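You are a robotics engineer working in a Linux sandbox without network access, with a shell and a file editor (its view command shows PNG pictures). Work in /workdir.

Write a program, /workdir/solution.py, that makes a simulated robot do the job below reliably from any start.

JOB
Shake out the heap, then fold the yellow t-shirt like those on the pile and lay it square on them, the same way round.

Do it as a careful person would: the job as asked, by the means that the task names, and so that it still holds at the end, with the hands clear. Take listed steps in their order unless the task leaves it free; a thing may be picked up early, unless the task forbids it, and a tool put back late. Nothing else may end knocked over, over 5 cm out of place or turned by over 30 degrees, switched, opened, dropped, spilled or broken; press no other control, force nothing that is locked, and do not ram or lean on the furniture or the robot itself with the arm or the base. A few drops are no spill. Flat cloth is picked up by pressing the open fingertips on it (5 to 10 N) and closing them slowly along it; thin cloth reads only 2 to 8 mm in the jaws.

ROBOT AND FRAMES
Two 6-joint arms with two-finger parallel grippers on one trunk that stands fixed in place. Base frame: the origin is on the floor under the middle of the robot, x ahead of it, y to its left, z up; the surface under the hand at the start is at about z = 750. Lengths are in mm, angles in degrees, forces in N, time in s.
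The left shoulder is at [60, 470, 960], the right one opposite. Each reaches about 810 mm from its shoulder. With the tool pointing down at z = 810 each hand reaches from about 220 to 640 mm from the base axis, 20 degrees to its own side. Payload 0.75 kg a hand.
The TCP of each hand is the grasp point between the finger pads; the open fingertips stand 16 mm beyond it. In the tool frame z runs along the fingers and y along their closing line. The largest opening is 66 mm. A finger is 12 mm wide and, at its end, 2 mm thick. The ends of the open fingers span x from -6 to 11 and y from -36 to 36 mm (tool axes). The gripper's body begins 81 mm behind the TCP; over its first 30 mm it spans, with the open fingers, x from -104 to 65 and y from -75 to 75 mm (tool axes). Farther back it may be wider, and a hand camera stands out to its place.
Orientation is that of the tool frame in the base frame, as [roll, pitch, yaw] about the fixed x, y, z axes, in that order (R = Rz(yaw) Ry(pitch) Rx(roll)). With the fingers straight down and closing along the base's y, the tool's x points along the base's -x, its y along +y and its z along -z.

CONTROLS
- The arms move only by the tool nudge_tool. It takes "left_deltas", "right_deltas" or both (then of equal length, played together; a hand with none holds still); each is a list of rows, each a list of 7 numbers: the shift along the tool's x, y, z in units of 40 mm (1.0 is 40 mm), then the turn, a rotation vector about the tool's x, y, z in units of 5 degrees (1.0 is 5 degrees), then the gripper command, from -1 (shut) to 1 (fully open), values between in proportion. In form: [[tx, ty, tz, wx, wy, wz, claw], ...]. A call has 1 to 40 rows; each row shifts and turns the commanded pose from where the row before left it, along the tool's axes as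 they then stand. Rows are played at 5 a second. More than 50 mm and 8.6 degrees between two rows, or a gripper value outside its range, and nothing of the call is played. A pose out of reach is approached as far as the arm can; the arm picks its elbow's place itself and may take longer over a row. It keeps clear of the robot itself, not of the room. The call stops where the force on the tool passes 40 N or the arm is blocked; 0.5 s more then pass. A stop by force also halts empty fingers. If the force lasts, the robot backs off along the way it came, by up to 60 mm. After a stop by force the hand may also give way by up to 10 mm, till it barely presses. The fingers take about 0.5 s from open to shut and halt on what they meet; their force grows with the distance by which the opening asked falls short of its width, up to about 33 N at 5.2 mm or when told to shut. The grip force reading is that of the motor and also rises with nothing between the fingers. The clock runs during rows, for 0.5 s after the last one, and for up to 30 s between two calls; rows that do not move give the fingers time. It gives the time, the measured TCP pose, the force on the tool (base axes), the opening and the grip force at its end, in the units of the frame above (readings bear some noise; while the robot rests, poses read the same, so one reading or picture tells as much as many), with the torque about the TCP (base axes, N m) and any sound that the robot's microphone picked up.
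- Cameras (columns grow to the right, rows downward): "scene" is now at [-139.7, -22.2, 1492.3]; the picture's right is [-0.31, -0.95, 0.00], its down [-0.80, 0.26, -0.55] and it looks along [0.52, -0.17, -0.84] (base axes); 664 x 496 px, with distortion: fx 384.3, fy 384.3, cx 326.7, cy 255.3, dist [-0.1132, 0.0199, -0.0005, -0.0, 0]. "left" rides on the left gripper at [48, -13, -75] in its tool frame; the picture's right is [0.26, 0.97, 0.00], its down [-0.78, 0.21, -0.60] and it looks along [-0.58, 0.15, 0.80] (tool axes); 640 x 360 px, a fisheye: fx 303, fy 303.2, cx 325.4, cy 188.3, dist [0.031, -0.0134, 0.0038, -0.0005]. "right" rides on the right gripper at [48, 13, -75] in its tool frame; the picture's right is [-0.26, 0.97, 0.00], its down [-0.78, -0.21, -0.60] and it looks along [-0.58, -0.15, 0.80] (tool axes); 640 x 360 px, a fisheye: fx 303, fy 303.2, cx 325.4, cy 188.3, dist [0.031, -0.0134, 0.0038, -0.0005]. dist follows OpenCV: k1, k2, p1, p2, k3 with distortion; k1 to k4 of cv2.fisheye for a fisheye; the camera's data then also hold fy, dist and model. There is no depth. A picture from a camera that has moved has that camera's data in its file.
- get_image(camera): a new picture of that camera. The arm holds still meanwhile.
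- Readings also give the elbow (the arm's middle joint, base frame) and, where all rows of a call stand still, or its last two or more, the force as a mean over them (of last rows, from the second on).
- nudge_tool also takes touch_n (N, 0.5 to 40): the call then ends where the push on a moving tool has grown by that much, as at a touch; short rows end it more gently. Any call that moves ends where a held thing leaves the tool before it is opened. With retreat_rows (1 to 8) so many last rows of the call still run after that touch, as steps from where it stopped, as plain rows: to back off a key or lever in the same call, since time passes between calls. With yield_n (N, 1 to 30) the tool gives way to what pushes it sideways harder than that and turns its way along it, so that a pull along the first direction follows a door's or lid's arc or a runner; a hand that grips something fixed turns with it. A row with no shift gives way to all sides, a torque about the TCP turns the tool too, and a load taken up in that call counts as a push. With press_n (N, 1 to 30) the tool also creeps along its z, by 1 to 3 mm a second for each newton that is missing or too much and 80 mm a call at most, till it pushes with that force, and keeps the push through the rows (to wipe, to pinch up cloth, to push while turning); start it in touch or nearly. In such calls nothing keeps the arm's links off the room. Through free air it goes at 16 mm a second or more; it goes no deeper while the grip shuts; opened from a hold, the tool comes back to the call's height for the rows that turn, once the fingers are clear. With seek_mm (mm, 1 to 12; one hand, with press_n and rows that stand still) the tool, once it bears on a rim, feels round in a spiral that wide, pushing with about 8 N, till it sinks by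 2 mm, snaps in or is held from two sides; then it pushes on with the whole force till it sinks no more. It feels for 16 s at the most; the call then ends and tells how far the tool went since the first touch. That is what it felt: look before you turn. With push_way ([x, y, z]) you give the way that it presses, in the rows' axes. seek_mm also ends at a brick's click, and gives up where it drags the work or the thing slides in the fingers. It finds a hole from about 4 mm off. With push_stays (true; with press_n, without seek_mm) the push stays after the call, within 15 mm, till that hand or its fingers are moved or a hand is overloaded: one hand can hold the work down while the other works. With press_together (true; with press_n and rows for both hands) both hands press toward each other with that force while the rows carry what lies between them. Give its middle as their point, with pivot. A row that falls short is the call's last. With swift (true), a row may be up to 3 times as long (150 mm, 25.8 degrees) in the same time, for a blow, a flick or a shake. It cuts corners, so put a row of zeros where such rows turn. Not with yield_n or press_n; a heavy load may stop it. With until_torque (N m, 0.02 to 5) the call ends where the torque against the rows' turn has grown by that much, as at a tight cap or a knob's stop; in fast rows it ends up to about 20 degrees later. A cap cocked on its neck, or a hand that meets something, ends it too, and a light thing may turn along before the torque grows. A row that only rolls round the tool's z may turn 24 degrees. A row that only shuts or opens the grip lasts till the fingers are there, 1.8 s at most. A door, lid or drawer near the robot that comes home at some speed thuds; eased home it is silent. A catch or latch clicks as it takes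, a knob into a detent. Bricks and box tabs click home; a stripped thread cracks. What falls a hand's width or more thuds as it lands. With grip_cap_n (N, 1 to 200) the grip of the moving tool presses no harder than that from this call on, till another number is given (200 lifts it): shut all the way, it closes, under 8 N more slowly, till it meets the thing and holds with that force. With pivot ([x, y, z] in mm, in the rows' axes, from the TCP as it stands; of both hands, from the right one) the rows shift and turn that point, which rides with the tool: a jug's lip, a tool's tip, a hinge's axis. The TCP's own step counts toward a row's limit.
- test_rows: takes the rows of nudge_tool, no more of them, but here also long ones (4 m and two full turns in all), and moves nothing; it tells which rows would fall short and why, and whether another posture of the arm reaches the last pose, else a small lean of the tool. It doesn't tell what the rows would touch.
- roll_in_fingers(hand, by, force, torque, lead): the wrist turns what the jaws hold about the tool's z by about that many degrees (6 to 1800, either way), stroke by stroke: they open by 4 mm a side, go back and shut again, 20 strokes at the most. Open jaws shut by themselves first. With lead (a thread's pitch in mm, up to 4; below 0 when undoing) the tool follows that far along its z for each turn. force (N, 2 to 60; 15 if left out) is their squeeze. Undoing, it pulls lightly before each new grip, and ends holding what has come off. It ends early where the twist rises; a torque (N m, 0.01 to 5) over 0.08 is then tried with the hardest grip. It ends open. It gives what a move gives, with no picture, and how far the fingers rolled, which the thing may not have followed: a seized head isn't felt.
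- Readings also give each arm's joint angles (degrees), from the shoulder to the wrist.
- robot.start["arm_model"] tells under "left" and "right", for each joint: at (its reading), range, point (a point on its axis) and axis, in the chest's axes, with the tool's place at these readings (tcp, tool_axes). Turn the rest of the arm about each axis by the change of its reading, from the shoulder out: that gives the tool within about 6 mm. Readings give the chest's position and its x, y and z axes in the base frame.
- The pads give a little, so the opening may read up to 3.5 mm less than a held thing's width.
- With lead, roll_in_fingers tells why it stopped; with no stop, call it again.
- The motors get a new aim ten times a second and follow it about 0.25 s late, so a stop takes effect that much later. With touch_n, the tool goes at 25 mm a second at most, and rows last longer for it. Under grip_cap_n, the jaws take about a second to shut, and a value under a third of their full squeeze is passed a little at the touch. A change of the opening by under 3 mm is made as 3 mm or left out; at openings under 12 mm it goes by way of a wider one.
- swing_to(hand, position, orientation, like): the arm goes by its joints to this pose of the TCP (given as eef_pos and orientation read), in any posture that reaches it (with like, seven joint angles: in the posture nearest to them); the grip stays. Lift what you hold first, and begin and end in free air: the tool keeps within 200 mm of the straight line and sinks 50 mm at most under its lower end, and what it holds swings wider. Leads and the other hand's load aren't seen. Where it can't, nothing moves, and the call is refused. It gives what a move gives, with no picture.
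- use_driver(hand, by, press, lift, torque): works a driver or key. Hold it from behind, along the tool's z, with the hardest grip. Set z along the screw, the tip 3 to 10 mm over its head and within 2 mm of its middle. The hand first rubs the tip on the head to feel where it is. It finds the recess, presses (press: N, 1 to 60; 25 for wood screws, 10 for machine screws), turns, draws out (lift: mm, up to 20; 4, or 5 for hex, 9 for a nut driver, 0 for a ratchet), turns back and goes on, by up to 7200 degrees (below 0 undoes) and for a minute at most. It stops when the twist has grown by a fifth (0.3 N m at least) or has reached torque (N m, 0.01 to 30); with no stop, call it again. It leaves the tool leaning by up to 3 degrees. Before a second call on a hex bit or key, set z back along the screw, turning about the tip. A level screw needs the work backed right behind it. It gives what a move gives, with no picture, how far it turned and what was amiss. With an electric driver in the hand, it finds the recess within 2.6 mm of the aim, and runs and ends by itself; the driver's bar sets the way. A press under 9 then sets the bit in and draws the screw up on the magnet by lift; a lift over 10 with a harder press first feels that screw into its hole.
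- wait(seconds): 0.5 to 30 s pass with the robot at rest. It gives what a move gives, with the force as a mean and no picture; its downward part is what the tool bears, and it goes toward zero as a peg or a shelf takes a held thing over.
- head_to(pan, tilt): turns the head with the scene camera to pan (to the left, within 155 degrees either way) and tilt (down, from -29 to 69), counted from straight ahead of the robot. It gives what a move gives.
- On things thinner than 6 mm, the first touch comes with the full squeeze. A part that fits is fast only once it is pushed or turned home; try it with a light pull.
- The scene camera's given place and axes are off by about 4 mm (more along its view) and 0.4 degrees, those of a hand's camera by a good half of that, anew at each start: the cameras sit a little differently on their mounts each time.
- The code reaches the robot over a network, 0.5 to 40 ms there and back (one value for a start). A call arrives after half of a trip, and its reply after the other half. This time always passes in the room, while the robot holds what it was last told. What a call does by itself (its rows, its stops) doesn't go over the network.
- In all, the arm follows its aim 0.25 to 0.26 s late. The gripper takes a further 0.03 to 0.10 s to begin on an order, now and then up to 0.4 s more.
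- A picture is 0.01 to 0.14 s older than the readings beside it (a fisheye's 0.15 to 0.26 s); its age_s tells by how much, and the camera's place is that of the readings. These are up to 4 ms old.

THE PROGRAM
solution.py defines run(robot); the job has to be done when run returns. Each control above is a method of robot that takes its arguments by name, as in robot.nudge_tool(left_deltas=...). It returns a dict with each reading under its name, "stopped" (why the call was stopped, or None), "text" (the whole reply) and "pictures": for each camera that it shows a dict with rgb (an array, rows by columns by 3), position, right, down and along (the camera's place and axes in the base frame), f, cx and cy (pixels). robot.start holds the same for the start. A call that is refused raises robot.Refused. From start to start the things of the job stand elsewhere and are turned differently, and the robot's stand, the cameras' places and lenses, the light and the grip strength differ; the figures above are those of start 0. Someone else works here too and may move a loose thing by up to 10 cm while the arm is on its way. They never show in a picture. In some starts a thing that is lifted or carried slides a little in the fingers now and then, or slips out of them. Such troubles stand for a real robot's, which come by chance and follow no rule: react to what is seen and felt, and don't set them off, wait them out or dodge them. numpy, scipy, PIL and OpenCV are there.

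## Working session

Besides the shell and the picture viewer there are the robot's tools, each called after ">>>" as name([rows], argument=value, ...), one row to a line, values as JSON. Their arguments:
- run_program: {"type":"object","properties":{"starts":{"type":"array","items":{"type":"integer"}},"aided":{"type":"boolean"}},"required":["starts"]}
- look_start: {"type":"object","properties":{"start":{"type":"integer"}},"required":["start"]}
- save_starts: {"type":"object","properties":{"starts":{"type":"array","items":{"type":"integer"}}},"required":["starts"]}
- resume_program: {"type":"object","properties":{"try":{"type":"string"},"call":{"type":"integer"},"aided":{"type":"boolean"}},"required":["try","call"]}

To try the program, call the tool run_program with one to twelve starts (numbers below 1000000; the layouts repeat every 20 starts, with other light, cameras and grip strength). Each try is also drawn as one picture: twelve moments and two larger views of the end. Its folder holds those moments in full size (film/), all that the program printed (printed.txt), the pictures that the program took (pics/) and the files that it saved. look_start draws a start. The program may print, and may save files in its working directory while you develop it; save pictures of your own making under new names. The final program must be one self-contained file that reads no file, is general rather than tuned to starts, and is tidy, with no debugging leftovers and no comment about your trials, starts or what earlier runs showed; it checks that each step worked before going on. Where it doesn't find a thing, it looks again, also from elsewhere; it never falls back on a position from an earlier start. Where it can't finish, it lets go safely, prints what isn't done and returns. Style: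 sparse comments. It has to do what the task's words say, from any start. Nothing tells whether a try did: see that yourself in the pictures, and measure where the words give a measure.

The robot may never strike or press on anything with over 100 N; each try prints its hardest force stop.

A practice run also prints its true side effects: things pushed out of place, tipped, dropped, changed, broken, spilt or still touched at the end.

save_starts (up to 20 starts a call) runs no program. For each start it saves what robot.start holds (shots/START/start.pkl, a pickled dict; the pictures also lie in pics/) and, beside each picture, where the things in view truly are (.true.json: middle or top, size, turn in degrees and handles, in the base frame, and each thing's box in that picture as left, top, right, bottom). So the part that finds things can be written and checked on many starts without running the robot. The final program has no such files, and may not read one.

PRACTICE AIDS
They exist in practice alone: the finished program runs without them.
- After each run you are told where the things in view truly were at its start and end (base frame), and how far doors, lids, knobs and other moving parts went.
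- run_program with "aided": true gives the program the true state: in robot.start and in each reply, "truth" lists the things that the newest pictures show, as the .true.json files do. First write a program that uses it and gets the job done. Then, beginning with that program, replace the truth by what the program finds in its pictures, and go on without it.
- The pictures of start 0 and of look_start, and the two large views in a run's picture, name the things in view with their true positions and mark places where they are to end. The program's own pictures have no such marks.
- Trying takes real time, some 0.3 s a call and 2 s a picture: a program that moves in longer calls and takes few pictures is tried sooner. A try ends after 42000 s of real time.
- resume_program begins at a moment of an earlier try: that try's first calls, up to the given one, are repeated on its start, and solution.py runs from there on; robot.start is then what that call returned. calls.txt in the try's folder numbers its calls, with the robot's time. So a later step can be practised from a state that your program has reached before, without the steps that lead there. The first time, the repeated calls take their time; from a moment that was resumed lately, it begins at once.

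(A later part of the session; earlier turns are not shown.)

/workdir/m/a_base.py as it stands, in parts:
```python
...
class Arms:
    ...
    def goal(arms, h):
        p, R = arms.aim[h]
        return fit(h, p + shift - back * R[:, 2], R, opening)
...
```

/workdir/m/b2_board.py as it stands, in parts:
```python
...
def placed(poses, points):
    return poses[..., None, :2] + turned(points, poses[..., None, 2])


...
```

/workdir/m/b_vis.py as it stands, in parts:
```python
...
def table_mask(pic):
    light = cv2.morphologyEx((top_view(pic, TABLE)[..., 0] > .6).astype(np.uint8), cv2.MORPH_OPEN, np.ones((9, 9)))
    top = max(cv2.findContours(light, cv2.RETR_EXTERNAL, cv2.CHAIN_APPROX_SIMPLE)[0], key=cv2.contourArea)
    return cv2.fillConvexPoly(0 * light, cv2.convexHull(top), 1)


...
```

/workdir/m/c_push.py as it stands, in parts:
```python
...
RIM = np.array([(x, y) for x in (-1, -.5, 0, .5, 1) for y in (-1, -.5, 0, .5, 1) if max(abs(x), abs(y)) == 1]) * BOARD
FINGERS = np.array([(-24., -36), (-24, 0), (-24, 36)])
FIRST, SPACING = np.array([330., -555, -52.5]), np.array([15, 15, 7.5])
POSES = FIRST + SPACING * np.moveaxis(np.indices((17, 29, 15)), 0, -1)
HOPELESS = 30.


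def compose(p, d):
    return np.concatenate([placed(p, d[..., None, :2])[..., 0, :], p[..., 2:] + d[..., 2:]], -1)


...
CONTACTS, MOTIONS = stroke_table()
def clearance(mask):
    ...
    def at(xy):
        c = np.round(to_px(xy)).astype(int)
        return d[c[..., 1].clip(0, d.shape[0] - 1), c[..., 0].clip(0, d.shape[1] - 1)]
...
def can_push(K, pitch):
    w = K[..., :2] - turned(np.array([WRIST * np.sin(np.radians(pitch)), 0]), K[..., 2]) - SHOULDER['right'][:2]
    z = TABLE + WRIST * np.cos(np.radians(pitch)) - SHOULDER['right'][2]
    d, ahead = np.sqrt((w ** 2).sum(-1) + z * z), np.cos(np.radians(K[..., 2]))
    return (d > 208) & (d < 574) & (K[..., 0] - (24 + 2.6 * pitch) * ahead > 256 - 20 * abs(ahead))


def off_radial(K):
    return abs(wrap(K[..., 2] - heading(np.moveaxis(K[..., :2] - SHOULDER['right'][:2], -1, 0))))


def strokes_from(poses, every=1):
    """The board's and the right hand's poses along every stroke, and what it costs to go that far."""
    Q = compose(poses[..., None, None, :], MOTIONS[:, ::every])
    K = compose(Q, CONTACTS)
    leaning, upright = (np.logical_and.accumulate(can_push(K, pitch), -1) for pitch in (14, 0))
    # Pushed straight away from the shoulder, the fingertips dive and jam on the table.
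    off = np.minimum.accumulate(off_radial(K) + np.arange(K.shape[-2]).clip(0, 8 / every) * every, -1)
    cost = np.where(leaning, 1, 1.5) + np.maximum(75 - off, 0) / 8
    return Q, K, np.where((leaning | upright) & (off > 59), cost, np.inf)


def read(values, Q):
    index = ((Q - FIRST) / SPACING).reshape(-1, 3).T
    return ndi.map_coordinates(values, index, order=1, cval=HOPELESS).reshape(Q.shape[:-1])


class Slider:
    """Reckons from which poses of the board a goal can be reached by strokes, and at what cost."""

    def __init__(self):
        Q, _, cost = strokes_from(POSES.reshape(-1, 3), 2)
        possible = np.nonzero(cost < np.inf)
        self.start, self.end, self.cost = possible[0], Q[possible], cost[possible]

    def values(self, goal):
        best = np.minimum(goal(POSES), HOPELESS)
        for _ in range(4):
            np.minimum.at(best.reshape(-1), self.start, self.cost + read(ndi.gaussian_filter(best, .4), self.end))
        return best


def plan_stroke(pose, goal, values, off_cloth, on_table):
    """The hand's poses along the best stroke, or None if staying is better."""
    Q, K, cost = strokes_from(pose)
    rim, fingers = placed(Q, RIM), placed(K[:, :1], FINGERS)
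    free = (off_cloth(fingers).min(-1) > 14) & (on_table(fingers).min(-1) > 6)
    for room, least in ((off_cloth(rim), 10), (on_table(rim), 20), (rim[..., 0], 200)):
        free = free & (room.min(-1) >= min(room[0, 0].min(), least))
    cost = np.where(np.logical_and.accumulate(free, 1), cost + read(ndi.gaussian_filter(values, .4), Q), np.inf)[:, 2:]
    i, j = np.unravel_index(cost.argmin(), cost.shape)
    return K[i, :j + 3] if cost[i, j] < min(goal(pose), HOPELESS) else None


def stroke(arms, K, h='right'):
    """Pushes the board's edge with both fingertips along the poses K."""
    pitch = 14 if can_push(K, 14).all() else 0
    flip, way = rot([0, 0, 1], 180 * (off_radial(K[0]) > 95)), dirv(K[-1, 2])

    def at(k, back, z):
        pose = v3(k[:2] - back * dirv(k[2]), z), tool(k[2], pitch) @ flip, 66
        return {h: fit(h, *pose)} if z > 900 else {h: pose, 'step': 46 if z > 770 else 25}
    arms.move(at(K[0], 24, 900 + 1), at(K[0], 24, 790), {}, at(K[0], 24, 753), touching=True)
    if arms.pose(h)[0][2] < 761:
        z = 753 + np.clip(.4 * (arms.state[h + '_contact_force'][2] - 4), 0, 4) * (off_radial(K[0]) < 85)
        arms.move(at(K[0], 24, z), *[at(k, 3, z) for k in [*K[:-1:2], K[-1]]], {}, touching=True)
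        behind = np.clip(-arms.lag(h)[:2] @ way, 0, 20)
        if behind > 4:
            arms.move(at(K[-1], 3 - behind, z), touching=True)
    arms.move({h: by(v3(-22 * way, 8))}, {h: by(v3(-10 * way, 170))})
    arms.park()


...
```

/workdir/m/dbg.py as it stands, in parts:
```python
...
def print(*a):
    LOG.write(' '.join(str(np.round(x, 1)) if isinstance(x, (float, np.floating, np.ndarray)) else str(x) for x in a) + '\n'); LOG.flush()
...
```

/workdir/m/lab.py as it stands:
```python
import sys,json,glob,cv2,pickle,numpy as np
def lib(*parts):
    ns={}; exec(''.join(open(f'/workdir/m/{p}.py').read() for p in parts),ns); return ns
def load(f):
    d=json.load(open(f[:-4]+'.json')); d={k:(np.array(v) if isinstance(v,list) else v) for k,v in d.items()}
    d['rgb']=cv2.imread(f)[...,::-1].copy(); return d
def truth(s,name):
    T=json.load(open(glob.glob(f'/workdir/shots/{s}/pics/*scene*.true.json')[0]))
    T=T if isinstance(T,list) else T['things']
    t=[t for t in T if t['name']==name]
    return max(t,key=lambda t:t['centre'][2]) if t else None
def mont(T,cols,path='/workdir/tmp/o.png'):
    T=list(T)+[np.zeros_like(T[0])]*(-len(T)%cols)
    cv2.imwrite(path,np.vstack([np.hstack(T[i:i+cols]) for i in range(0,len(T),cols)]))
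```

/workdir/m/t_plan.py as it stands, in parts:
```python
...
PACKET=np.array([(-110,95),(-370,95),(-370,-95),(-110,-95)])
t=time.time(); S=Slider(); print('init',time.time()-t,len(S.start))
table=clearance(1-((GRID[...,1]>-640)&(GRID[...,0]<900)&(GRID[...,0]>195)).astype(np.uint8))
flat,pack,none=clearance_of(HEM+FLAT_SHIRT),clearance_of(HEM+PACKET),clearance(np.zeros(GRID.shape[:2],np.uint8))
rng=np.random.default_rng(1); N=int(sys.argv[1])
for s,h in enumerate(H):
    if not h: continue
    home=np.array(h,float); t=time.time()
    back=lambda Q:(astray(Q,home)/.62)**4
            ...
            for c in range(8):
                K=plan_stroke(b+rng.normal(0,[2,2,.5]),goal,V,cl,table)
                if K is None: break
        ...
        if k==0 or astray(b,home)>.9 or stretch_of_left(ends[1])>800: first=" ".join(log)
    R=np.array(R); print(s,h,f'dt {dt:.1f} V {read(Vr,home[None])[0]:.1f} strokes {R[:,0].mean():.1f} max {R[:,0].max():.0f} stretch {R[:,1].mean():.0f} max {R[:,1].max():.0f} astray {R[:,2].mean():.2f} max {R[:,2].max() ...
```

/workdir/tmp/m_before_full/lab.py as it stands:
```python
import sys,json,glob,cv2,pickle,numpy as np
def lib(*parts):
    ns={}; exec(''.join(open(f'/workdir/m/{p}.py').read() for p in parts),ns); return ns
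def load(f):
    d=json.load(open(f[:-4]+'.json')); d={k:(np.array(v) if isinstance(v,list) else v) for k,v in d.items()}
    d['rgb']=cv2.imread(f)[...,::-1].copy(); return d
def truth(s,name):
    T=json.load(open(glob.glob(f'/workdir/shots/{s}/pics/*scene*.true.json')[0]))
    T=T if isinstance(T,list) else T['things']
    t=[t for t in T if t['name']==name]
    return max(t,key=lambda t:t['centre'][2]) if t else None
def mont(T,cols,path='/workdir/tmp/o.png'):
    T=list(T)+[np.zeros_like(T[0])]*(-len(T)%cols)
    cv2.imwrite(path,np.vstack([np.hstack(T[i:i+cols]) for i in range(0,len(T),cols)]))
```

View /workdir/tmp/o.png

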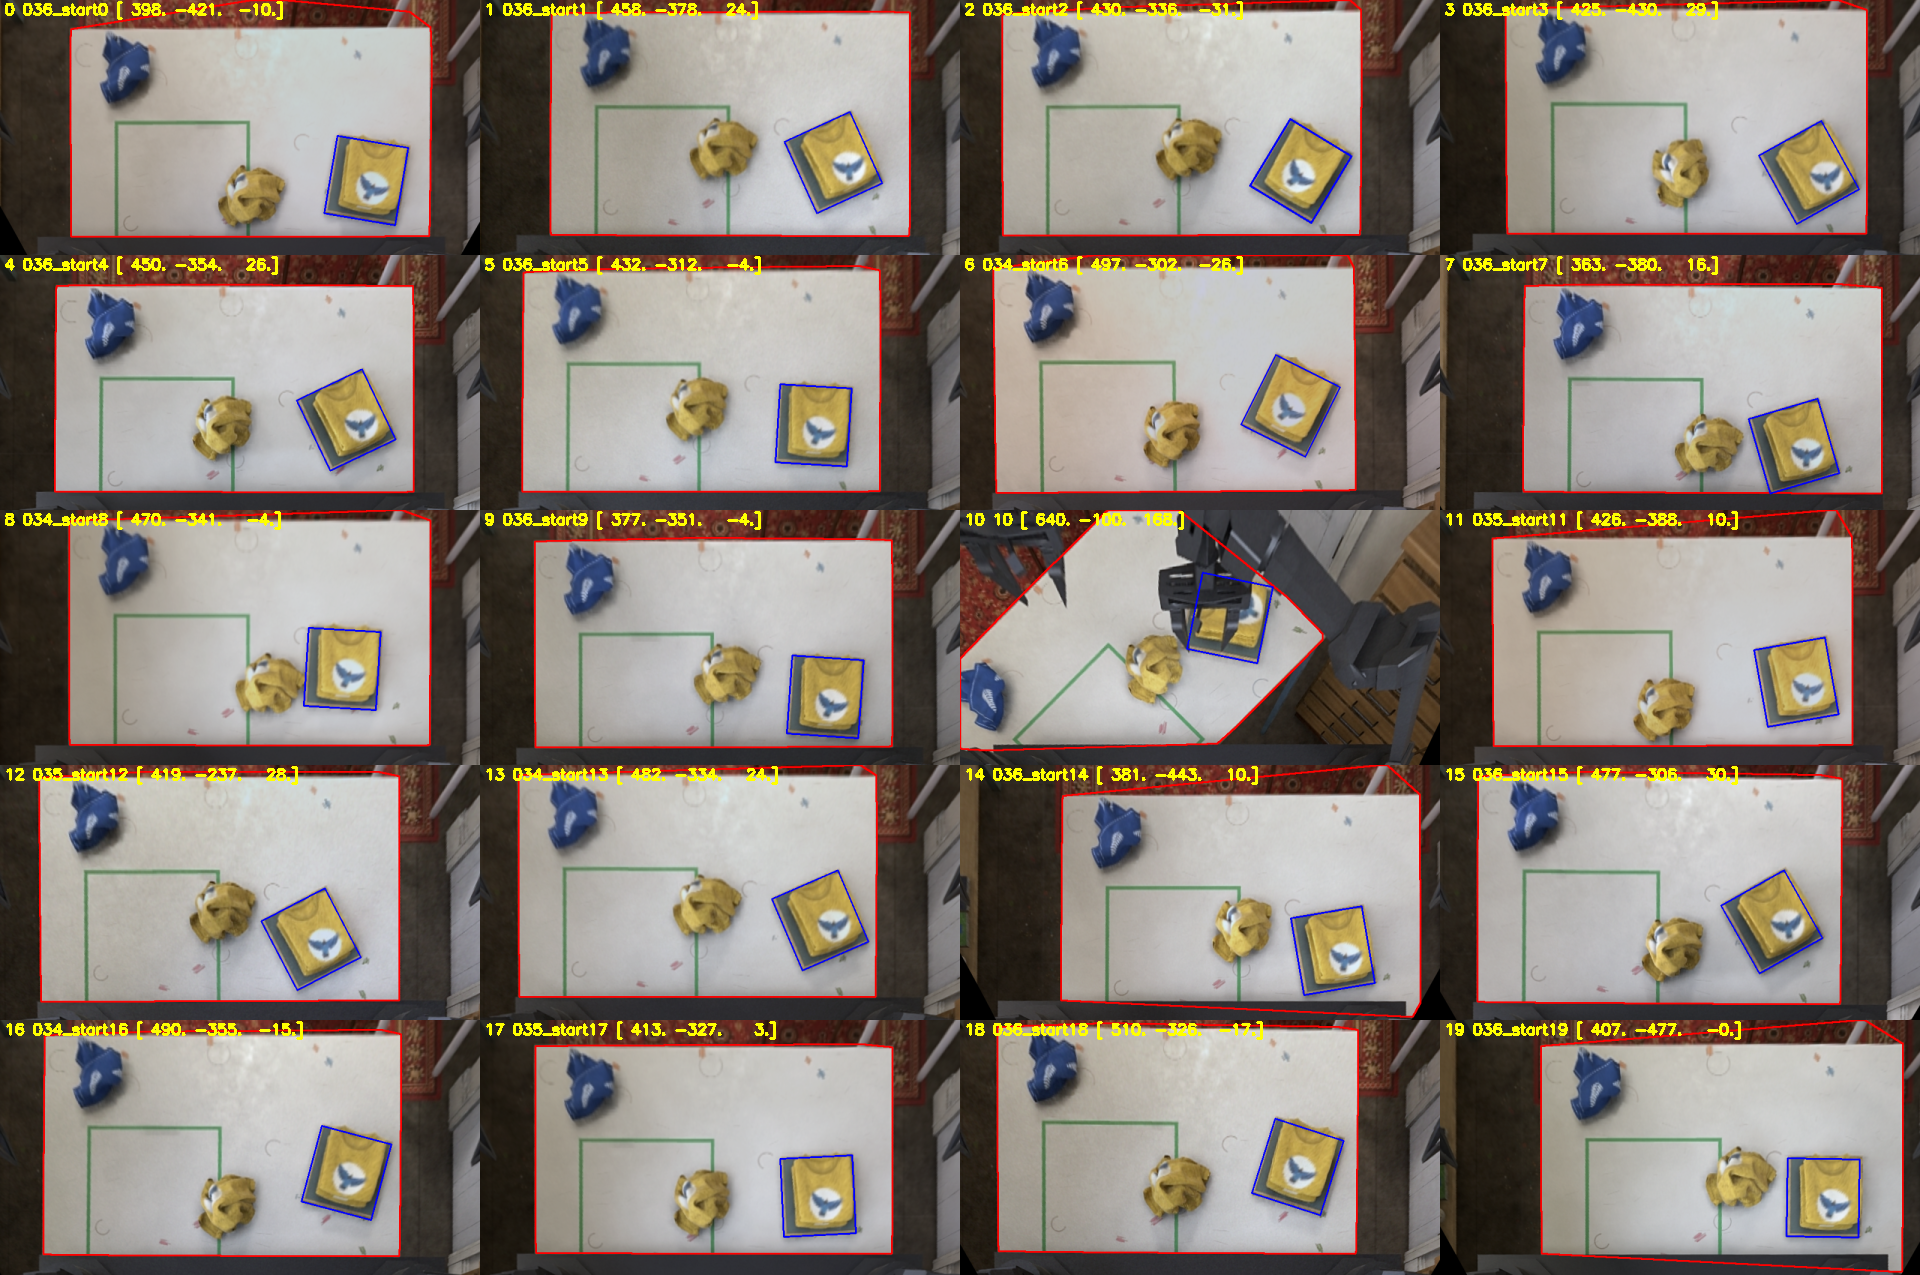

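```bash
cd /workdir; python3 - <<'E'
s=open('m/c_push.py').read()
a=s.index('def strokes_from'); b=s.index('def stroke(arms')
s=s[:a]+'''def read(values, Q):
    index = ((Q - FIRST) / SPACING).reshape(-1, 3).T
    return ndi.map_coordinates(values, index, order=1, cval=HOPELESS).reshape(Q.shape[:-1])


class Slider:
    """Reckons from which poses of the board a goal can be reached by strokes of the right hand, and at what cost."""

    def __init__(self, table):
        self.on_table = clearance(1 - table)
        self.margin = self.on_table(placed(POSES, RIM)).min(-1)
        Q, _, cost = self.strokes(POSES.reshape(-1, 3), 2)
        possible = np.nonzero(cost < np.inf)
        self.start, self.end, self.cost = possible[0], Q[possible], cost[possible]

    def strokes(self, poses, every):
        """The board's and the hand's poses along every stroke, and what it costs to go that far."""
        Q = compose(poses[..., None, None, :], MOTIONS[:, ::every])
        K = compose(Q, CONTACTS)
        margin = read(self.margin, Q)
        ok = (margin >= np.minimum(margin[..., :1], MARGIN)) & (self.on_table(placed(K[..., :1, :], FINGERS)).min(-1) > FING)
        leaning, upright = (np.logical_and.accumulate(ok & can_push(K, pitch), -1) for pitch in (14, 0))
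        # Pushed straight away from the shoulder, the fingertips dive and jam on the table.
        off = np.minimum.accumulate(off_radial(K) + np.minimum(np.arange(K.shape[-2]) * every, 8), -1)
        cost = np.where(leaning, 1, 1.5) + np.maximum(75 - off, 0) / 8
        return Q, K, np.where((leaning | upright) & (off > OFF), cost, np.inf)

    def values(self, goal):
        best = np.minimum(goal(POSES), HOPELESS)
        for _ in range(4):
            np.minimum.at(best.reshape(-1), self.start, self.cost + read(ndi.gaussian_filter(best, .4), self.end))
        return best

    def plan(self, pose, goal, values, off_cloth):
        """The hand's poses along the best stroke, or None if staying is better."""
        Q, K, cost = self.strokes(pose, 1)
        room = off_cloth(placed(Q, RIM)).min(-1)
        free = (room >= min(room[0, 0], 10)) & (off_cloth(placed(K[:, :1], FINGERS)).min(-1) > 14)
        cost += read(ndi.gaussian_filter(values, .4), Q)
        cost = np.where(np.logical_and.accumulate(free, 1), cost, np.inf)[:, 2:]
        i, j = np.unravel_index(cost.argmin(), cost.shape)
        return K[i, :j + 3] if cost[i, j] < min(goal(pose), HOPELESS) else None


'''+s[b:]
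s=s.replace("HOPELESS = 30.","HOPELESS = 30.\nMARGIN, FING, OFF = 10, 4, 59")
open('m/c_push.py','w').write(s)
s=open('m/t_plan.py').read()
s=s.replace("t=time.time(); S=Slider(); print('init',time.time()-t,len(S.start))\n","n.update(eval('dict('+sys.argv[2]+')')); only=list(map(int,sys.argv[3:]))\n")
s=s.replace("    if not h: continue\n","    if not h or only and s not in only: continue\n    S=Slider(table_mask(load(sorted(glob.glob(f'/workdir/runs/*_start{s}/pics/00[1-4]_scene.png'))[-1])))\n")
s=s.replace("K=plan_stroke(b+rng.normal(0,[2,2,.5]),goal,V,cl,table)","K=S.plan(b+rng.normal(0,[2,2,.5]),goal,V,cl)")
s=s.replace("astray {R[:,2].mean():.2f} max","bad {((R[:,2]>.9)|(R[:,1]>805)).mean():.2f} astray {R[:,2].mean():.2f} max")
open('m/t_plan.py','w').write(s)
E
time python3 m/t_plan.py 30 ""
```

```text
0 (400, -417, -9) dt 0.6 V 2.6 strokes 2.0 max 3 stretch 768 max 781 bad 0.00 astray 0.25 max 0.53 room 78
       | [off 92 p14 -> [386, -263, 18]] | [off 117 p14 -> [401, -421, -11]] |
1 (457, -375, 25) dt 0.6 V 2.2 strokes 2.1 max 3 stretch 766 max 779 bad 0.00 astray 0.23 max 0.54 room 52
       | [off 116 p14 -> [410, -279, 29]] | [off 106 p14 -> [454, -386, 21]] |
2 (427, -331, -31) dt 0.5 V 8.2 strokes 6.3 max 9 stretch 769 max 807 bad 0.10 astray 0.65 max 3.88 room 2
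       [off 159 p14 -> [419, -357, -27]] | [off 140 p14 -> [393, -350, -19]] [off 73 p14 -> [402, -249, 3]] | [off 127 p14 -> [405, -330, -16]] |
3 (419, -434, 29) dt 0.6 V 4.5 strokes 3.3 max 5 stretch 772 max 801 bad 0.00 astray 0.38 max 0.61 room 8
       [off 136 p14 -> [394, -368, 13]] | [off 109 p14 -> [390, -242, -2]] | [off 141 p14 -> [434, -419, 20]] |
4 (455, -352, 25) dt 0.5 V 2.3 strokes 2.2 max 3 stretch 765 max 775 bad 0.00 astray 0.21 max 0.42 room 28
       | [off 112 p14 -> [422, -283, 29]] | [off 104 p14 -> [443, -347, 24]] |
5 (435, -306, -3) dt 0.5 V 4.3 strokes 3.6 max 8 stretch 769 max 787 bad 0.00 astray 0.45 max 0.66 room 28
       [off 137 p14 -> [446, -384, 10]] | [off 104 p14 -> [408, -270, 26]] | [off 107 p14 -> [432, -324, 12]] |
6 (497, -311, -27) dt 0.5 V 10.2 strokes 6.9 max 11 stretch 778 max 800 bad 0.00 astray 0.38 max 0.69 room 8
       [off 153 p14 -> [481, -345, -16]] [off 75 p14 -> [486, -300, -9]] [off 139 p14 -> [474, -355, 3]] | [off 94 p14 -> [442, -257, 24]] [off 114 p14 -> [454, -281, 25]] | [off 103 p14 -> [467, -348, 12]] [off 103 p14 -> [457, -283, -7]] [off 162 p14 -> [400, -258, -21]] [off 73 p14 -> [493, -292, -33]] |
7 (371, -382, 16) dt 0.6 V 2.9 strokes 3.6 max 8 stretch 763 max 783 bad 0.03 astray 0.41 max 2.92 room 66
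       | [off 117 p14 -> [369, -365, 16]] [off 112 p14 -> [385, -469, 9]] [off 118 p14 -> [355, -352, 13]] [off 105 p14 -> [330, -242, -2]] | |
8 (467, -337, -3) dt 0.5 V 4.1 strokes 3.5 max 5 stretch 770 max 785 bad 0.00 astray 0.43 max 0.64 room 10
       | [off 131 p14 -> [481, -405, 10]] [off 105 p14 -> [437, -284, 27]] | [off 103 p14 -> [468, -360, 12]] |
9 (382, -352, -4) dt 0.5 V 2.4 strokes 2.2 max 4 stretch 767 max 788 bad 0.00 astray 0.25 max 0.67 room 24
       | [off 86 p14 -> [376, -235, 9]] [off 168 p14 -> [362, -237, 4]] | [off 137 p14 -> [371, -358, 2]] |
11 (423, -391, 10) dt 0.5 V 2.3 strokes 2.0 max 3 stretch 768 max 786 bad 0.00 astray 0.27 max 0.62 room 84
       | [off 104 p14 -> [390, -291, 23]] | [off 112 p14 -> [421, -397, 16]] |
12 (418, -234, 27) dt 0.5 V 3.6 strokes 3.3 max 5 stretch 776 max 791 bad 0.00 astray 0.25 max 0.56 room 8
       [off 109 p14 -> [463, -339, 11]] | [off 98 p14 -> [446, -266, 27]] | [off 103 p14 -> [425, -229, 33]] |
13 (470, -339, 23) dt 0.5 V 2.7 strokes 2.2 max 4 stretch 774 max 789 bad 0.00 astray 0.21 max 0.45 room 18
       | [off 110 p14 -> [433, -275, 26]] | [off 108 p14 -> [475, -342, 30]] |
14 (382, -438, 10) dt 0.7 V 2.3 strokes 2.0 max 3 stretch 762 max 787 bad 0.00 astray 0.24 max 0.45 room 122
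       | [off 115 p14 -> [350, -268, 10]] | [off 131 p14 -> [375, -428, 7]] |
15 (484, -300, 30) dt 0.5 V 4.3 strokes 2.8 max 6 stretch 788 max 801 bad 0.00 astray 0.39 max 0.65 room 8
       [off 97 p14 -> [521, -355, 31]] | [off 120 p14 -> [466, -264, 30]] [off 102 p14 -> [476, -287, 31]] | |
16 (493, -348, -14) dt 0.5 V 6.8 strokes 5.4 max 9 stretch 780 max 800 bad 0.00 astray 0.49 max 0.74 room 46
       [off 78 p14 -> [495, -311, -5]] [off 133 p14 -> [496, -355, 5]] | [off 94 p14 -> [471, -247, 22]] | [off 109 p14 -> [497, -358, 4]] |
17 (407, -327, 3) dt 0.5 V 2.8 strokes 2.2 max 4 stretch 770 max 794 bad 0.00 astray 0.26 max 0.56 room 10
       | [off 89 p14 -> [393, -253, 19]] [off 126 p14 -> [400, -264, 23]] [off 114 p14 -> [416, -281, 25]] | [off 106 p14 -> [434, -326, 12]] |
18 (503, -329, -17) dt 0.5 V 8.3 strokes 5.8 max 11 stretch 789 max 811 bad 0.10 astray 0.57 max 0.78 room 14
       [off 141 p14 -> [486, -353, -10]] | [off 82 p14 -> [480, -232, 18]] [off 119 p14 -> [492, -248, 23]] | [off 106 p0 -> [519, -354, 5]] [off 96 p14 -> [523, -321, -2]] |
19 (401, -466, -1) dt 0.7 V 2.2 strokes 2.3 max 4 stretch 750 max 777 bad 0.00 astray 0.33 max 0.52 room 144
       | [off 106 p14 -> [373, -289, 19]] | [off 116 p14 -> [412, -450, -4]] |
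real	0m35.778s
user	0m33.419s
sys	0m2.575s
```

```bash
cd /workdir; ls; ls m; wc -l m/*.py
```

```text
lib
m
pics
runs
shots
solution.py
start0
tmp
a_base.py
all.py
b2_board.py
b_vis.py
build.py
c_push.py
c_push_036.bak
d_job.py
d_job_029.bak
d_job_032.bak
d_job_034.bak
d_job_036.bak
dbg.py
dry.py
dry6.py
dry7.py
dry8.py
dry9.py
fake.py
hang.py
hang2.py
lab.py
lay.py
pic.py
r_fold.py
r_probe.py
r_push.py
r_t5.py
raw.py
reg.py
res.py
seq.py
sk.py
st.py
strokes.py
t5.py
t_back.py
t_board.py
t_board2.py
t_flat.py
t_plan.py
t_reg.py
t_table.py
t_tilt.py
t_tip.py
tv.py
x10.py
x11.py
x6.py
x7.py
x8.py
x9.py
   234 m/a_base.py
     9 m/all.py
    53 m/b2_board.py
   244 m/b_vis.py
     8 m/build.py
   126 m/c_push.py
   504 m/d_job.py
    52 m/dbg.py
    35 m/dry.py
    19 m/dry6.py
    20 m/dry7.py
    19 m/dry8.py
    19 m/dry9.py
    23 m/fake.py
    28 m/hang.py
    26 m/hang2.py
    14 m/lab.py
     8 m/lay.py
    21 m/pic.py
   106 m/r_fold.py
    14 m/r_probe.py
    18 m/r_push.py
     8 m/r_t5.py
    15 m/raw.py
    45 m/reg.py
    38 m/res.py
    29 m/seq.py
    18 m/sk.py
    13 m/st.py
    24 m/strokes.py
    20 m/t5.py
    11 m/t_back.py
    16 m/t_board.py
    11 m/t_board2.py
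    15 m/t_flat.py
    34 m/t_plan.py
    21 m/t_reg.py
    15 m/t_table.py
    20 m/t_tilt.py
    26 m/t_tip.py
    15 m/tv.py
   135 m/x10.py
   133 m/x11.py
   106 m/x6.py
   105 m/x7.py
    81 m/x8.py
   130 m/x9.py
  2684 total
```

```bash
cd /workdir; cat m/a_base.py
```

```text
"""Shakes out a heaped t-shirt, folds it and lays it on the pile."""
import re

import cv2
import numpy as np
from scipy import ndimage as ndi
from scipy.optimize import least_squares
from scipy.spatial.transform import Rotation as Rot

TABLE, PILE_TOP = 750, 804
HANDS = ('left', 'right')
SIDE = {'left': 1, 'right': -1}
SHOULDER = {h: np.array([60., 470 * SIDE[h], 960]) for h in HANDS}
TIP, WRIST = 16, 216
HAND_BODY = np.array([[x, s * y, -97] for x, y in ((-104, 25), (-30, 75), (30, 75), (65, 25)) for s in (-1, 1)])


class Trouble(Exception):
    pass


# ---------------------------------------------------------------- geometry

def dirv(a):
    return np.array([np.cos(np.radians(a)), np.sin(np.radians(a))])


def axes(a):
    return dirv(a), dirv(a + 90)


def heading(v):
    return np.degrees(np.arctan2(v[1], v[0]))


def wrap(a, period=360):
    return (a + period / 2) % period - period / 2


def turned(v, a):
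    c, s = np.cos(np.radians(a)), np.sin(np.radians(a))
    return np.stack([c * v[..., 0] - s * v[..., 1], s * v[..., 0] + c * v[..., 1]], -1)


def v3(xy, z=0):
    return np.array([xy[0], xy[1], z], float)


def rot(axis, deg):
    return Rot.from_rotvec(np.asarray(axis, float) * np.radians(deg)).as_matrix()


def blend(R0, R1, f):
    return Rot.from_rotvec(Rot.from_matrix(R1 @ R0.T).as_rotvec() * f).as_matrix() @ R0


def tool(a, pitch, side=0):
    """Fingers leaning toward heading a and closing across it, then tipped sideways."""
    return rot(v3(dirv(a)), side) @ rot([0, 0, 1], a) @ rot([0, -1, 0], pitch) @ np.diag([-1., 1, -1])


def sideways(h, a, tilt, roll):
    """Fingers leaning in from the hand's own side of an axis a; they close across that axis at roll 0 and 180."""
    return tool(a - SIDE[h] * 90, tilt) @ rot([0, 0, 1], SIDE[h] * (90 - roll))


def dipped(R, inward, deg):
    """R tipped so that its outer fingertip sinks and the inner one rises."""
    axis = np.cross(R[:, 1] * np.sign(R[:2, 1] @ inward), [0, 0, 1])
    return rot(axis / np.linalg.norm(axis), deg) @ R


def radial(h, p):
    return heading(np.asarray(p)[:2] - SHOULDER[h][:2])


def reachable(h, p, R):
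    """Whether fingertip poses are clear of the joints' limits, the straight wrist and the robot's platform."""
    z = R[..., 2]
    w = p - WRIST * z - SHOULDER[h]
    d = np.linalg.norm(w, axis=-1)
    turn, rise = np.arctan2(w[..., 1], w[..., 0]), np.arcsin(w[..., 2] / d)
    bend = np.arccos(np.minimum(d / 606, 1))
    fore = np.stack([np.cos(rise - bend) * np.cos(turn), np.cos(rise - bend) * np.sin(turn), np.sin(rise - bend)], -1)
    across = np.stack([-np.sin(turn), np.cos(turn), 0 * turn], -1)
    hinge = np.cross(fore, z)
    pitch = np.degrees(np.arccos((fore * z).sum(-1).clip(-1, 1)))
    twist = np.degrees(np.arctan2((z * across).sum(-1), (hinge * across).sum(-1)))
    roll = np.degrees(np.arctan2((hinge * R[..., 0]).sum(-1), (hinge * R[..., 1]).sum(-1)))
    body = np.asarray(p)[..., None, :] + HAND_BODY @ np.swapaxes(R, -1, -2)
    clear = ((body[..., 0] > 188) | (body[..., 2] > 860)).all(-1) & ((w[..., 0] > 160) | (w[..., 2] > -70))
    return ((d < 596) & (d > 170) & (np.degrees(rise + bend) > 11) & (pitch > 12) & (pitch < 120)
            & (abs(twist) < 130) & (abs(roll) < 168) & clear)


LEANS = np.array([np.eye(3)] + [rot(v3(dirv(a)), t) for t in range(2, 72, 2) for a in range(0, 360, 10)])


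def fit(h, p, R, opening=None):
    """The reachable pose at p, or just short of it, whose orientation is nearest to R."""
    for short in range(0, 31, 3):
        q = np.array(p, float) - v3(short * dirv(radial(h, p)))
        ok = reachable(h, q, LEANS @ R)
        if ok.any():
            if short: print('SHORT', h, short, np.array(p, float))  #D
            return q, LEANS[ok.argmax()] @ R, opening
    raise Trouble('a place is out of reach')


def distance(h, p):
    return np.linalg.norm(np.asarray(p)[..., :2] - SHOULDER[h][:2], axis=-1)


def outward(h, p, pitch=0, opening=None):
    """A pose at p that leans away from the shoulder, by pitch if the arm can."""
    options = np.array([tool(radial(h, p), t) for t in sorted(range(75), key=lambda t: abs(t - pitch))])
    return fit(h, p, options[reachable(h, np.array(p, float), options).argmax()], opening)


# ---------------------------------------------------------------- arms

class Arms:
    """Moves the fingertips through poses (place, orientation, opening) in the base frame."""

    def __init__(self, robot):
        self.robot, self.state = robot, robot.start
        self.aim = {h: self.pose(h) for h in HANDS}
        self.opening = {h: self.width(h) for h in HANDS}
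        self.adrift = set()

    def pose(self, h):
        R = Rot.from_euler('xyz', self.state[h + '_orientation'], degrees=True).as_matrix()
        return self.state[h + '_eef_pos'] + TIP * R[:, 2], R

    def lag(self, h):
        return self.pose(h)[0] - self.aim[h][0]

    def width(self, h):
        return self.state[h + '_gripper_width']

    def picture(self, camera='scene'):
        return self.robot.get_image(camera=camera)['pictures'][camera]

    def steps(self, h, goal, count):
        (p0, R0), (p1, R1, opening) = self.aim[h], goal
        w0, w1 = self.opening[h], self.opening[h] if opening is None else opening
        for k in np.arange(1, count + 1) / count:
            (p, R), after = self.aim[h], (p0 + k * (p1 - p0), blend(R0, R1, k))
            self.aim[h], self.opening[h] = after, w0 + k * (w1 - w0)
            shift = R.T @ (after[0] - p - TIP * (after[1][:, 2] - R[:, 2]))
            turn = np.degrees(Rot.from_matrix(R.T @ after[1]).as_rotvec())
            row = [*(shift / 40).tolist(), *(turn / 5).tolist(), float(np.clip(self.opening[h] / 33 - 1, -1, 1))]
            yield row, (*after, self.opening[h])

    def move(self, *legs, swift=False, touching=False, **feel):
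        """A leg gives each hand a pose or a function for one, and may give its least 'rows' or its longest 'step'."""
        used = [h for h in HANDS if any(h in leg for leg in legs)]
        plan, scale = {h: [] for h in used}, 3 if swift else 1
        for leg in legs:
            goals = {h: leg.get(h, (*self.aim[h], None)) for h in used}
            goals = {h: g(self, h) if callable(g) else g for h, g in goals.items()}
            count = leg.get('rows', 1)
            for h, (p, R, _) in goals.items():
                p0, R0 = self.aim[h]
                way = np.linalg.norm(p - p0 - TIP * (R[:, 2] - R0[:, 2]))
                turn = np.degrees(Rot.from_matrix(R0.T @ R).magnitude())
                count = max(count, way / leg.get('step', 46 * scale), turn / (8.3 * scale))
            for h in used:
                plan[h] += self.steps(h, goals[h], int(np.ceil(count - 1e-6)))
        for i in range(0, len(plan[used[0]]), 40):
            rows = {h + '_deltas': [row for row, _ in plan[h][i:i + 40]] for h in used}
            self.state = self.robot.nudge_tool(swift=swift, **rows, **feel)
            stop = self.state['stopped'] or ''
            short = re.search(r'out of reach.*?row (\d+).*?short by ([\d.]+)', self.state['text'])
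            if not stop and not short:
                continue
            done = i + int((re.findall(r'in row (\d+)', stop) or [short[1] if short else 1])[0]) - 1
            for h in used:
                self.aim[h], self.opening[h] = self.pose(h), plan[h][done][1][2]
            self.adrift.update(used)
            if touching and stop:
                return
            if stop and 'left the tool' not in stop or short and float(short[2]) > 45:
                raise Trouble(stop or 'a move fell short')
            rest = [{h: plan[h][k][1] for h in used} for k in range(done + bool(short), len(plan[used[0]]))]
            return rest and self.move(*rest, swift=swift, touching=touching, **feel)

    def holds(self, h):
        return self.opening[h] == 0 and self.width(h) > 0.6

    def softness(self, h):
        """Millimetres the hand yields upward per newton."""
        return 0.35 + 1.0 * (max(0, distance(h, self.aim[h][0]) - 400) / 300) ** 2

    def press(self, hands, force=10):
        for _ in range(10):
            missing = {h: force - max(self.state[h + '_contact_force'][2], 2) for h in hands}
            down = {h: v3(-0.25 * dirv(radial(h, self.aim[h][0])), -1) for h in hands}
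            leg = {h: by(down[h] * (f + 1) * self.softness(h)) for h, f in missing.items() if f > 2}
            if not leg:
                return
            self.move(leg, touching=True)
        raise Trouble('the fingers found nothing to press on')

    def park(self, hands=HANDS):
        rest = {h: (np.array([290., SIDE[h] * 500, 1030]), tool(-SIDE[h] * 10, 0), 46) for h in hands}
        for h in sorted(self.adrift & set(hands)):
            p, R, _ = rest[h]
            self.state = self.robot.swing_to(
                hand=h, position=(p - TIP * R[:, 2]).tolist(), like=[0, 0, 0, 95, 0, 85, 0],
                orientation=Rot.from_matrix(R).as_euler('xyz', degrees=True).tolist())
            self.aim[h] = p, R
            self.adrift.remove(h)
        self.move(rest, swift=True)

    def withdraw(self, hands=HANDS):
        """Lets go and parks; a hand that is held up tries again after the other one."""
        self.move(each(by((0, 0, 4), 32), hands, rows=2), touching=True)
        for h in [*hands, *hands]:
            if self.aim[h][0][2] < 870:
                self.move({h: by(v3(-20 * dirv(radial(h, self.aim[h][0])), 90), back=40)}, touching=True)
        self.park(hands)


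def by(shift=(0, 0, 0), opening=None, back=0):
    def goal(arms, h):
        p, R = arms.aim[h]
        return fit(h, p + shift - back * R[:, 2], R, opening)
    return goal


def each(goal, hands=HANDS, **options):
    return dict({h: goal for h in hands}, **options)
```

```bash
cd /workdir; cat m/c_push.py; cat m/build.py; cat m/dbg.py
```

```text
# ---------------------------------------------------------------- sliding the board

RIM = np.array([(x, y) for x in (-1, -.5, 0, .5, 1) for y in (-1, -.5, 0, .5, 1) if max(abs(x), abs(y)) == 1]) * BOARD
FINGERS = np.array([(-24., -36), (-24, 0), (-24, 36)])
FIRST, SPACING = np.array([330., -555, -52.5]), np.array([15, 15, 7.5])
POSES = FIRST + SPACING * np.moveaxis(np.indices((17, 29, 15)), 0, -1)
HOPELESS = 30.
MARGIN, FING, OFF = 10, 4, 59


def compose(p, d):
    return np.concatenate([placed(p, d[..., None, :2])[..., 0, :], p[..., 2:] + d[..., 2:]], -1)


def stroke_table():
    """Contact points with their edge's normal, and the board's motion every 10 mm, in the board's frame."""
    contacts, motions = [], []
    for edge in range(4):
        e, n = axes(90 * edge)
        for along in np.linspace(-80, 80, 9):
            a = np.degrees(-along / 20000) * 10 * np.arange(28)
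            contacts.append([*(along * n - BOARD[edge % 2] * e), 90 * edge])
            motions.append(np.column_stack([np.cumsum([[0, 0], *turned(10 * e, (a[1:] + a[:-1]) / 2)], 0), a]))
    return np.array(contacts)[:, None], np.array(motions)


CONTACTS, MOTIONS = stroke_table()


def clearance(mask):
    d = ndi.distance_transform_edt(mask == 0) * RES if mask.any() else np.full(mask.shape, 999.)

    def at(xy):
        c = np.round(to_px(xy)).astype(int)
        return d[c[..., 1].clip(0, d.shape[0] - 1), c[..., 0].clip(0, d.shape[1] - 1)]
    return at


def clearance_of(polygon):
    return clearance(cv2.fillPoly(np.zeros(GRID.shape[:2], np.uint8), [to_px(polygon).astype(np.int32)], 1))


def can_push(K, pitch):
    w = K[..., :2] - turned(np.array([WRIST * np.sin(np.radians(pitch)), 0]), K[..., 2]) - SHOULDER['right'][:2]
    z = TABLE + WRIST * np.cos(np.radians(pitch)) - SHOULDER['right'][2]
    d, ahead = np.sqrt((w ** 2).sum(-1) + z * z), np.cos(np.radians(K[..., 2]))
    return (d > 208) & (d < 574) & (K[..., 0] - (24 + 2.6 * pitch) * ahead > 256 - 20 * abs(ahead))


def off_radial(K):
    return abs(wrap(K[..., 2] - heading(np.moveaxis(K[..., :2] - SHOULDER['right'][:2], -1, 0))))


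def read(values, Q):
    index = ((Q - FIRST) / SPACING).reshape(-1, 3).T
    return ndi.map_coordinates(values, index, order=1, cval=HOPELESS).reshape(Q.shape[:-1])


class Slider:
    """Reckons from which poses of the board a goal can be reached by strokes of the right hand, and at what cost."""

    def __init__(self, table):
        self.on_table = clearance(1 - table)
        self.margin = self.on_table(placed(POSES, RIM)).min(-1)
        Q, _, cost = self.strokes(POSES.reshape(-1, 3), 2)
        possible = np.nonzero(cost < np.inf)
        self.start, self.end, self.cost = possible[0], Q[possible], cost[possible]

    def strokes(self, poses, every):
        """The board's and the hand's poses along every stroke, and what it costs to go that far."""
        Q = compose(poses[..., None, None, :], MOTIONS[:, ::every])
        K = compose(Q, CONTACTS)
        margin = read(self.margin, Q)
        ok = (margin >= np.minimum(margin[..., :1], MARGIN)) & (self.on_table(placed(K[..., :1, :], FINGERS)).min(-1) > FING)
        leaning, upright = (np.logical_and.accumulate(ok & can_push(K, pitch), -1) for pitch in (14, 0))
        # Pushed straight away from the shoulder, the fingertips dive and jam on the table.
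        off = np.minimum.accumulate(off_radial(K) + np.minimum(np.arange(K.shape[-2]) * every, 8), -1)
        cost = np.where(leaning, 1, 1.5) + np.maximum(75 - off, 0) / 8
        return Q, K, np.where((leaning | upright) & (off > OFF), cost, np.inf)

    def values(self, goal):
        best = np.minimum(goal(POSES), HOPELESS)
        for _ in range(4):
            np.minimum.at(best.reshape(-1), self.start, self.cost + read(ndi.gaussian_filter(best, .4), self.end))
        return best

    def plan(self, pose, goal, values, off_cloth):
        """The hand's poses along the best stroke, or None if staying is better."""
        Q, K, cost = self.strokes(pose, 1)
        room = off_cloth(placed(Q, RIM)).min(-1)
        free = (room >= min(room[0, 0], 10)) & (off_cloth(placed(K[:, :1], FINGERS)).min(-1) > 14)
        cost += read(ndi.gaussian_filter(values, .4), Q)
        cost = np.where(np.logical_and.accumulate(free, 1), cost, np.inf)[:, 2:]
        i, j = np.unravel_index(cost.argmin(), cost.shape)
        return K[i, :j + 3] if cost[i, j] < min(goal(pose), HOPELESS) else None


def stroke(arms, K, h='right'):
    """Pushes the board's edge with both fingertips along the poses K."""
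    pitch = 14 if can_push(K, 14).all() else 0
    flip, way = rot([0, 0, 1], 180 * (off_radial(K[0]) > 95)), dirv(K[-1, 2])

    def at(k, back, z):
        pose = v3(k[:2] - back * dirv(k[2]), z), tool(k[2], pitch) @ flip, 66
        return {h: fit(h, *pose)} if z > 900 else {h: pose, 'step': 46 if z > 770 else 25}
    arms.move(at(K[0], 24, 900 + 1), at(K[0], 24, 790), {}, at(K[0], 24, 753), touching=True)
    if arms.pose(h)[0][2] < 761:
        z = 753 + np.clip(.4 * (arms.state[h + '_contact_force'][2] - 4), 0, 4) * (off_radial(K[0]) < 85)
        arms.move(at(K[0], 24, z), *[at(k, 3, z) for k in [*K[:-1:2], K[-1]]], {}, touching=True)
        behind = np.clip(-arms.lag(h)[:2] @ way, 0, 20)
        if behind > 4:
            arms.move(at(K[-1], 3 - behind, z), touching=True)
    arms.move({h: by(v3(-22 * way, 8))}, {h: by(v3(-10 * way, 170))})
    arms.park()


def stretch_of_left(Q):
    """How far the left hand has to reach to lay the shirt on a board."""
    return distance('left', placed(Q, np.array([[140., 70], [-20, 70]]))).max(-1)


def astray(Q, home):
    """1 where a board would no longer count as in its place."""
    return np.maximum(np.linalg.norm(Q[..., :2] - home[:2], axis=-1) / 50, abs(Q[..., 2] - home[2]) / 30)
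import sys
parts=['a_base','b_vis','b2_board','c_push','d_job']
T=[open(f'/workdir/m/{p}.py').read() for p in parts]
if sys.argv[1]=='final':
    s='\n'.join(l for l in ''.join(T).split('\n') if not l.endswith('#D'))
else:
    s=''.join(T[:-1])+open('/workdir/m/dbg.py').read()+T[-1]+''.join('\n'+open(f).read() for f in sys.argv[2:])
open('/workdir/solution.py','w').write(s)

# ---------------------------------------------------------------- development only
import time, sys, traceback
LOG = open('log.txt', 'w')
def print(*a):
    LOG.write(' '.join(str(np.round(x, 1)) if isinstance(x, (float, np.floating, np.ndarray)) else str(x) for x in a) + '\n'); LOG.flush()
KNOWN = ('clock', 'left_', 'right_', 'chest', 'head pan', 'left joints allow', 'right joints allow')
class Spy:
    def __init__(s, robot):
        s.r = robot; s.start = robot.start; s.Refused = robot.Refused; s.n = 0; s.truth = robot.start.get('truth'); s.arms = None
    def __getattr__(s, name):
        def call(**k):
            f = sys._getframe(1); tags = []
            while f and f.f_code.co_name != 'run':
                if f.f_code.co_name not in ('move', 'picture', '<dictcomp>', '<listcomp>', 'call'): tags.append(f.f_code.co_name)
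                if isinstance(f.f_locals.get('self'), Arms): s.arms = f.f_locals['self']
                f = f.f_back
            t = time.time(); r = getattr(s.r, name)(**k); s.n += name != 'get_image' or 1
            if r.get('truth') and (name != 'get_image' or k['camera'] == 'scene'): s.truth = r['truth']
            print(f'#{s.n}', name, '<'.join(tags[:3]) + ('.' + k['camera'][0] if name == 'get_image' else ''), 'dt %.0f' % (time.time() - t), time.strftime('%H:%M'), 'clock', r.get('clock'), 'stop', r.get('stopped'))
            for l in r['text'].split('\n'):
                if not l.startswith(KNOWN) and l != 'taken': print('    TEXT', l)
            for h in HANDS:
                if h + '_deltas' not in k and k.get('hand') != h or 'left_eef_pos' not in r: continue
                R = Rot.from_euler('xyz', r[h + '_orientation'], degrees=True).as_matrix(); p = r[h + '_eef_pos'] + TIP * R[:, 2]
                print('   ', h[0], p.round().astype(int).tolist(), 'lag', (p - s.arms.aim[h][0]).round().astype(int).tolist(), 'F', np.round(r[h + '_contact_force']).astype(int).tolist(), 'w', r[h + '_gripper_width'], 'q', np.round(r[h + '_joint angles'][4:]).astype(int).tolist())
            if name == 'get_image' and k['camera'] == 'scene':
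                for t in r.get('truth', []) or []:
                    if t.get('name') == 't-shirt': print('    T', np.array(t['own_corners'], int).tolist(), t['neck'], t['lies_open'], t['top_z'], '| c', t['centre'], np.array(t['corners'], int).tolist())
            return r
        return call
    def thing(s, name):
        return max((t for t in s.truth if t['name'] == name), key=lambda t: t['centre'][2])
    def true(s, name):
        if not any(t['name'] == name for t in s.truth or []): return None
        t = s.thing(name)
        return np.array([*t['centre'][:2], wrap(t['yaw'] + 90)])

def inspect(job):
    job.arms.picture()
    for t in job.robot.truth or []:
        if 'yaw' in t and 'shirt' in t['name']: print('END', t['name'], t['centre'], t['yaw'])

V = {}
HOMES = [(400,-417),(457,-375),(427,-331),(419,-434),(455,-352),(435,-306),(497,-311),(371,-382),(467,-337),(382,-352),(624,-95),(423,-391),(418,-234),(470,-339),(382,-438),(484,-300),(493,-348),(407,-327),(503,-329),(401,-466)]
def layout(robot):
    t = robot.true('shirt board')
    return None if t is None else int(np.argmin(np.linalg.norm(np.array(HOMES) - t[:2], axis=1) + 0 * t[2]))
def choose(robot):
    s = layout(robot)
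    V.update(u=-330, end=242 if s in (0, 1, 3, 5, 7, 9) else 232, redo=int(s in (0, 9, 19, 4)))
    print('variant', s, V)
```

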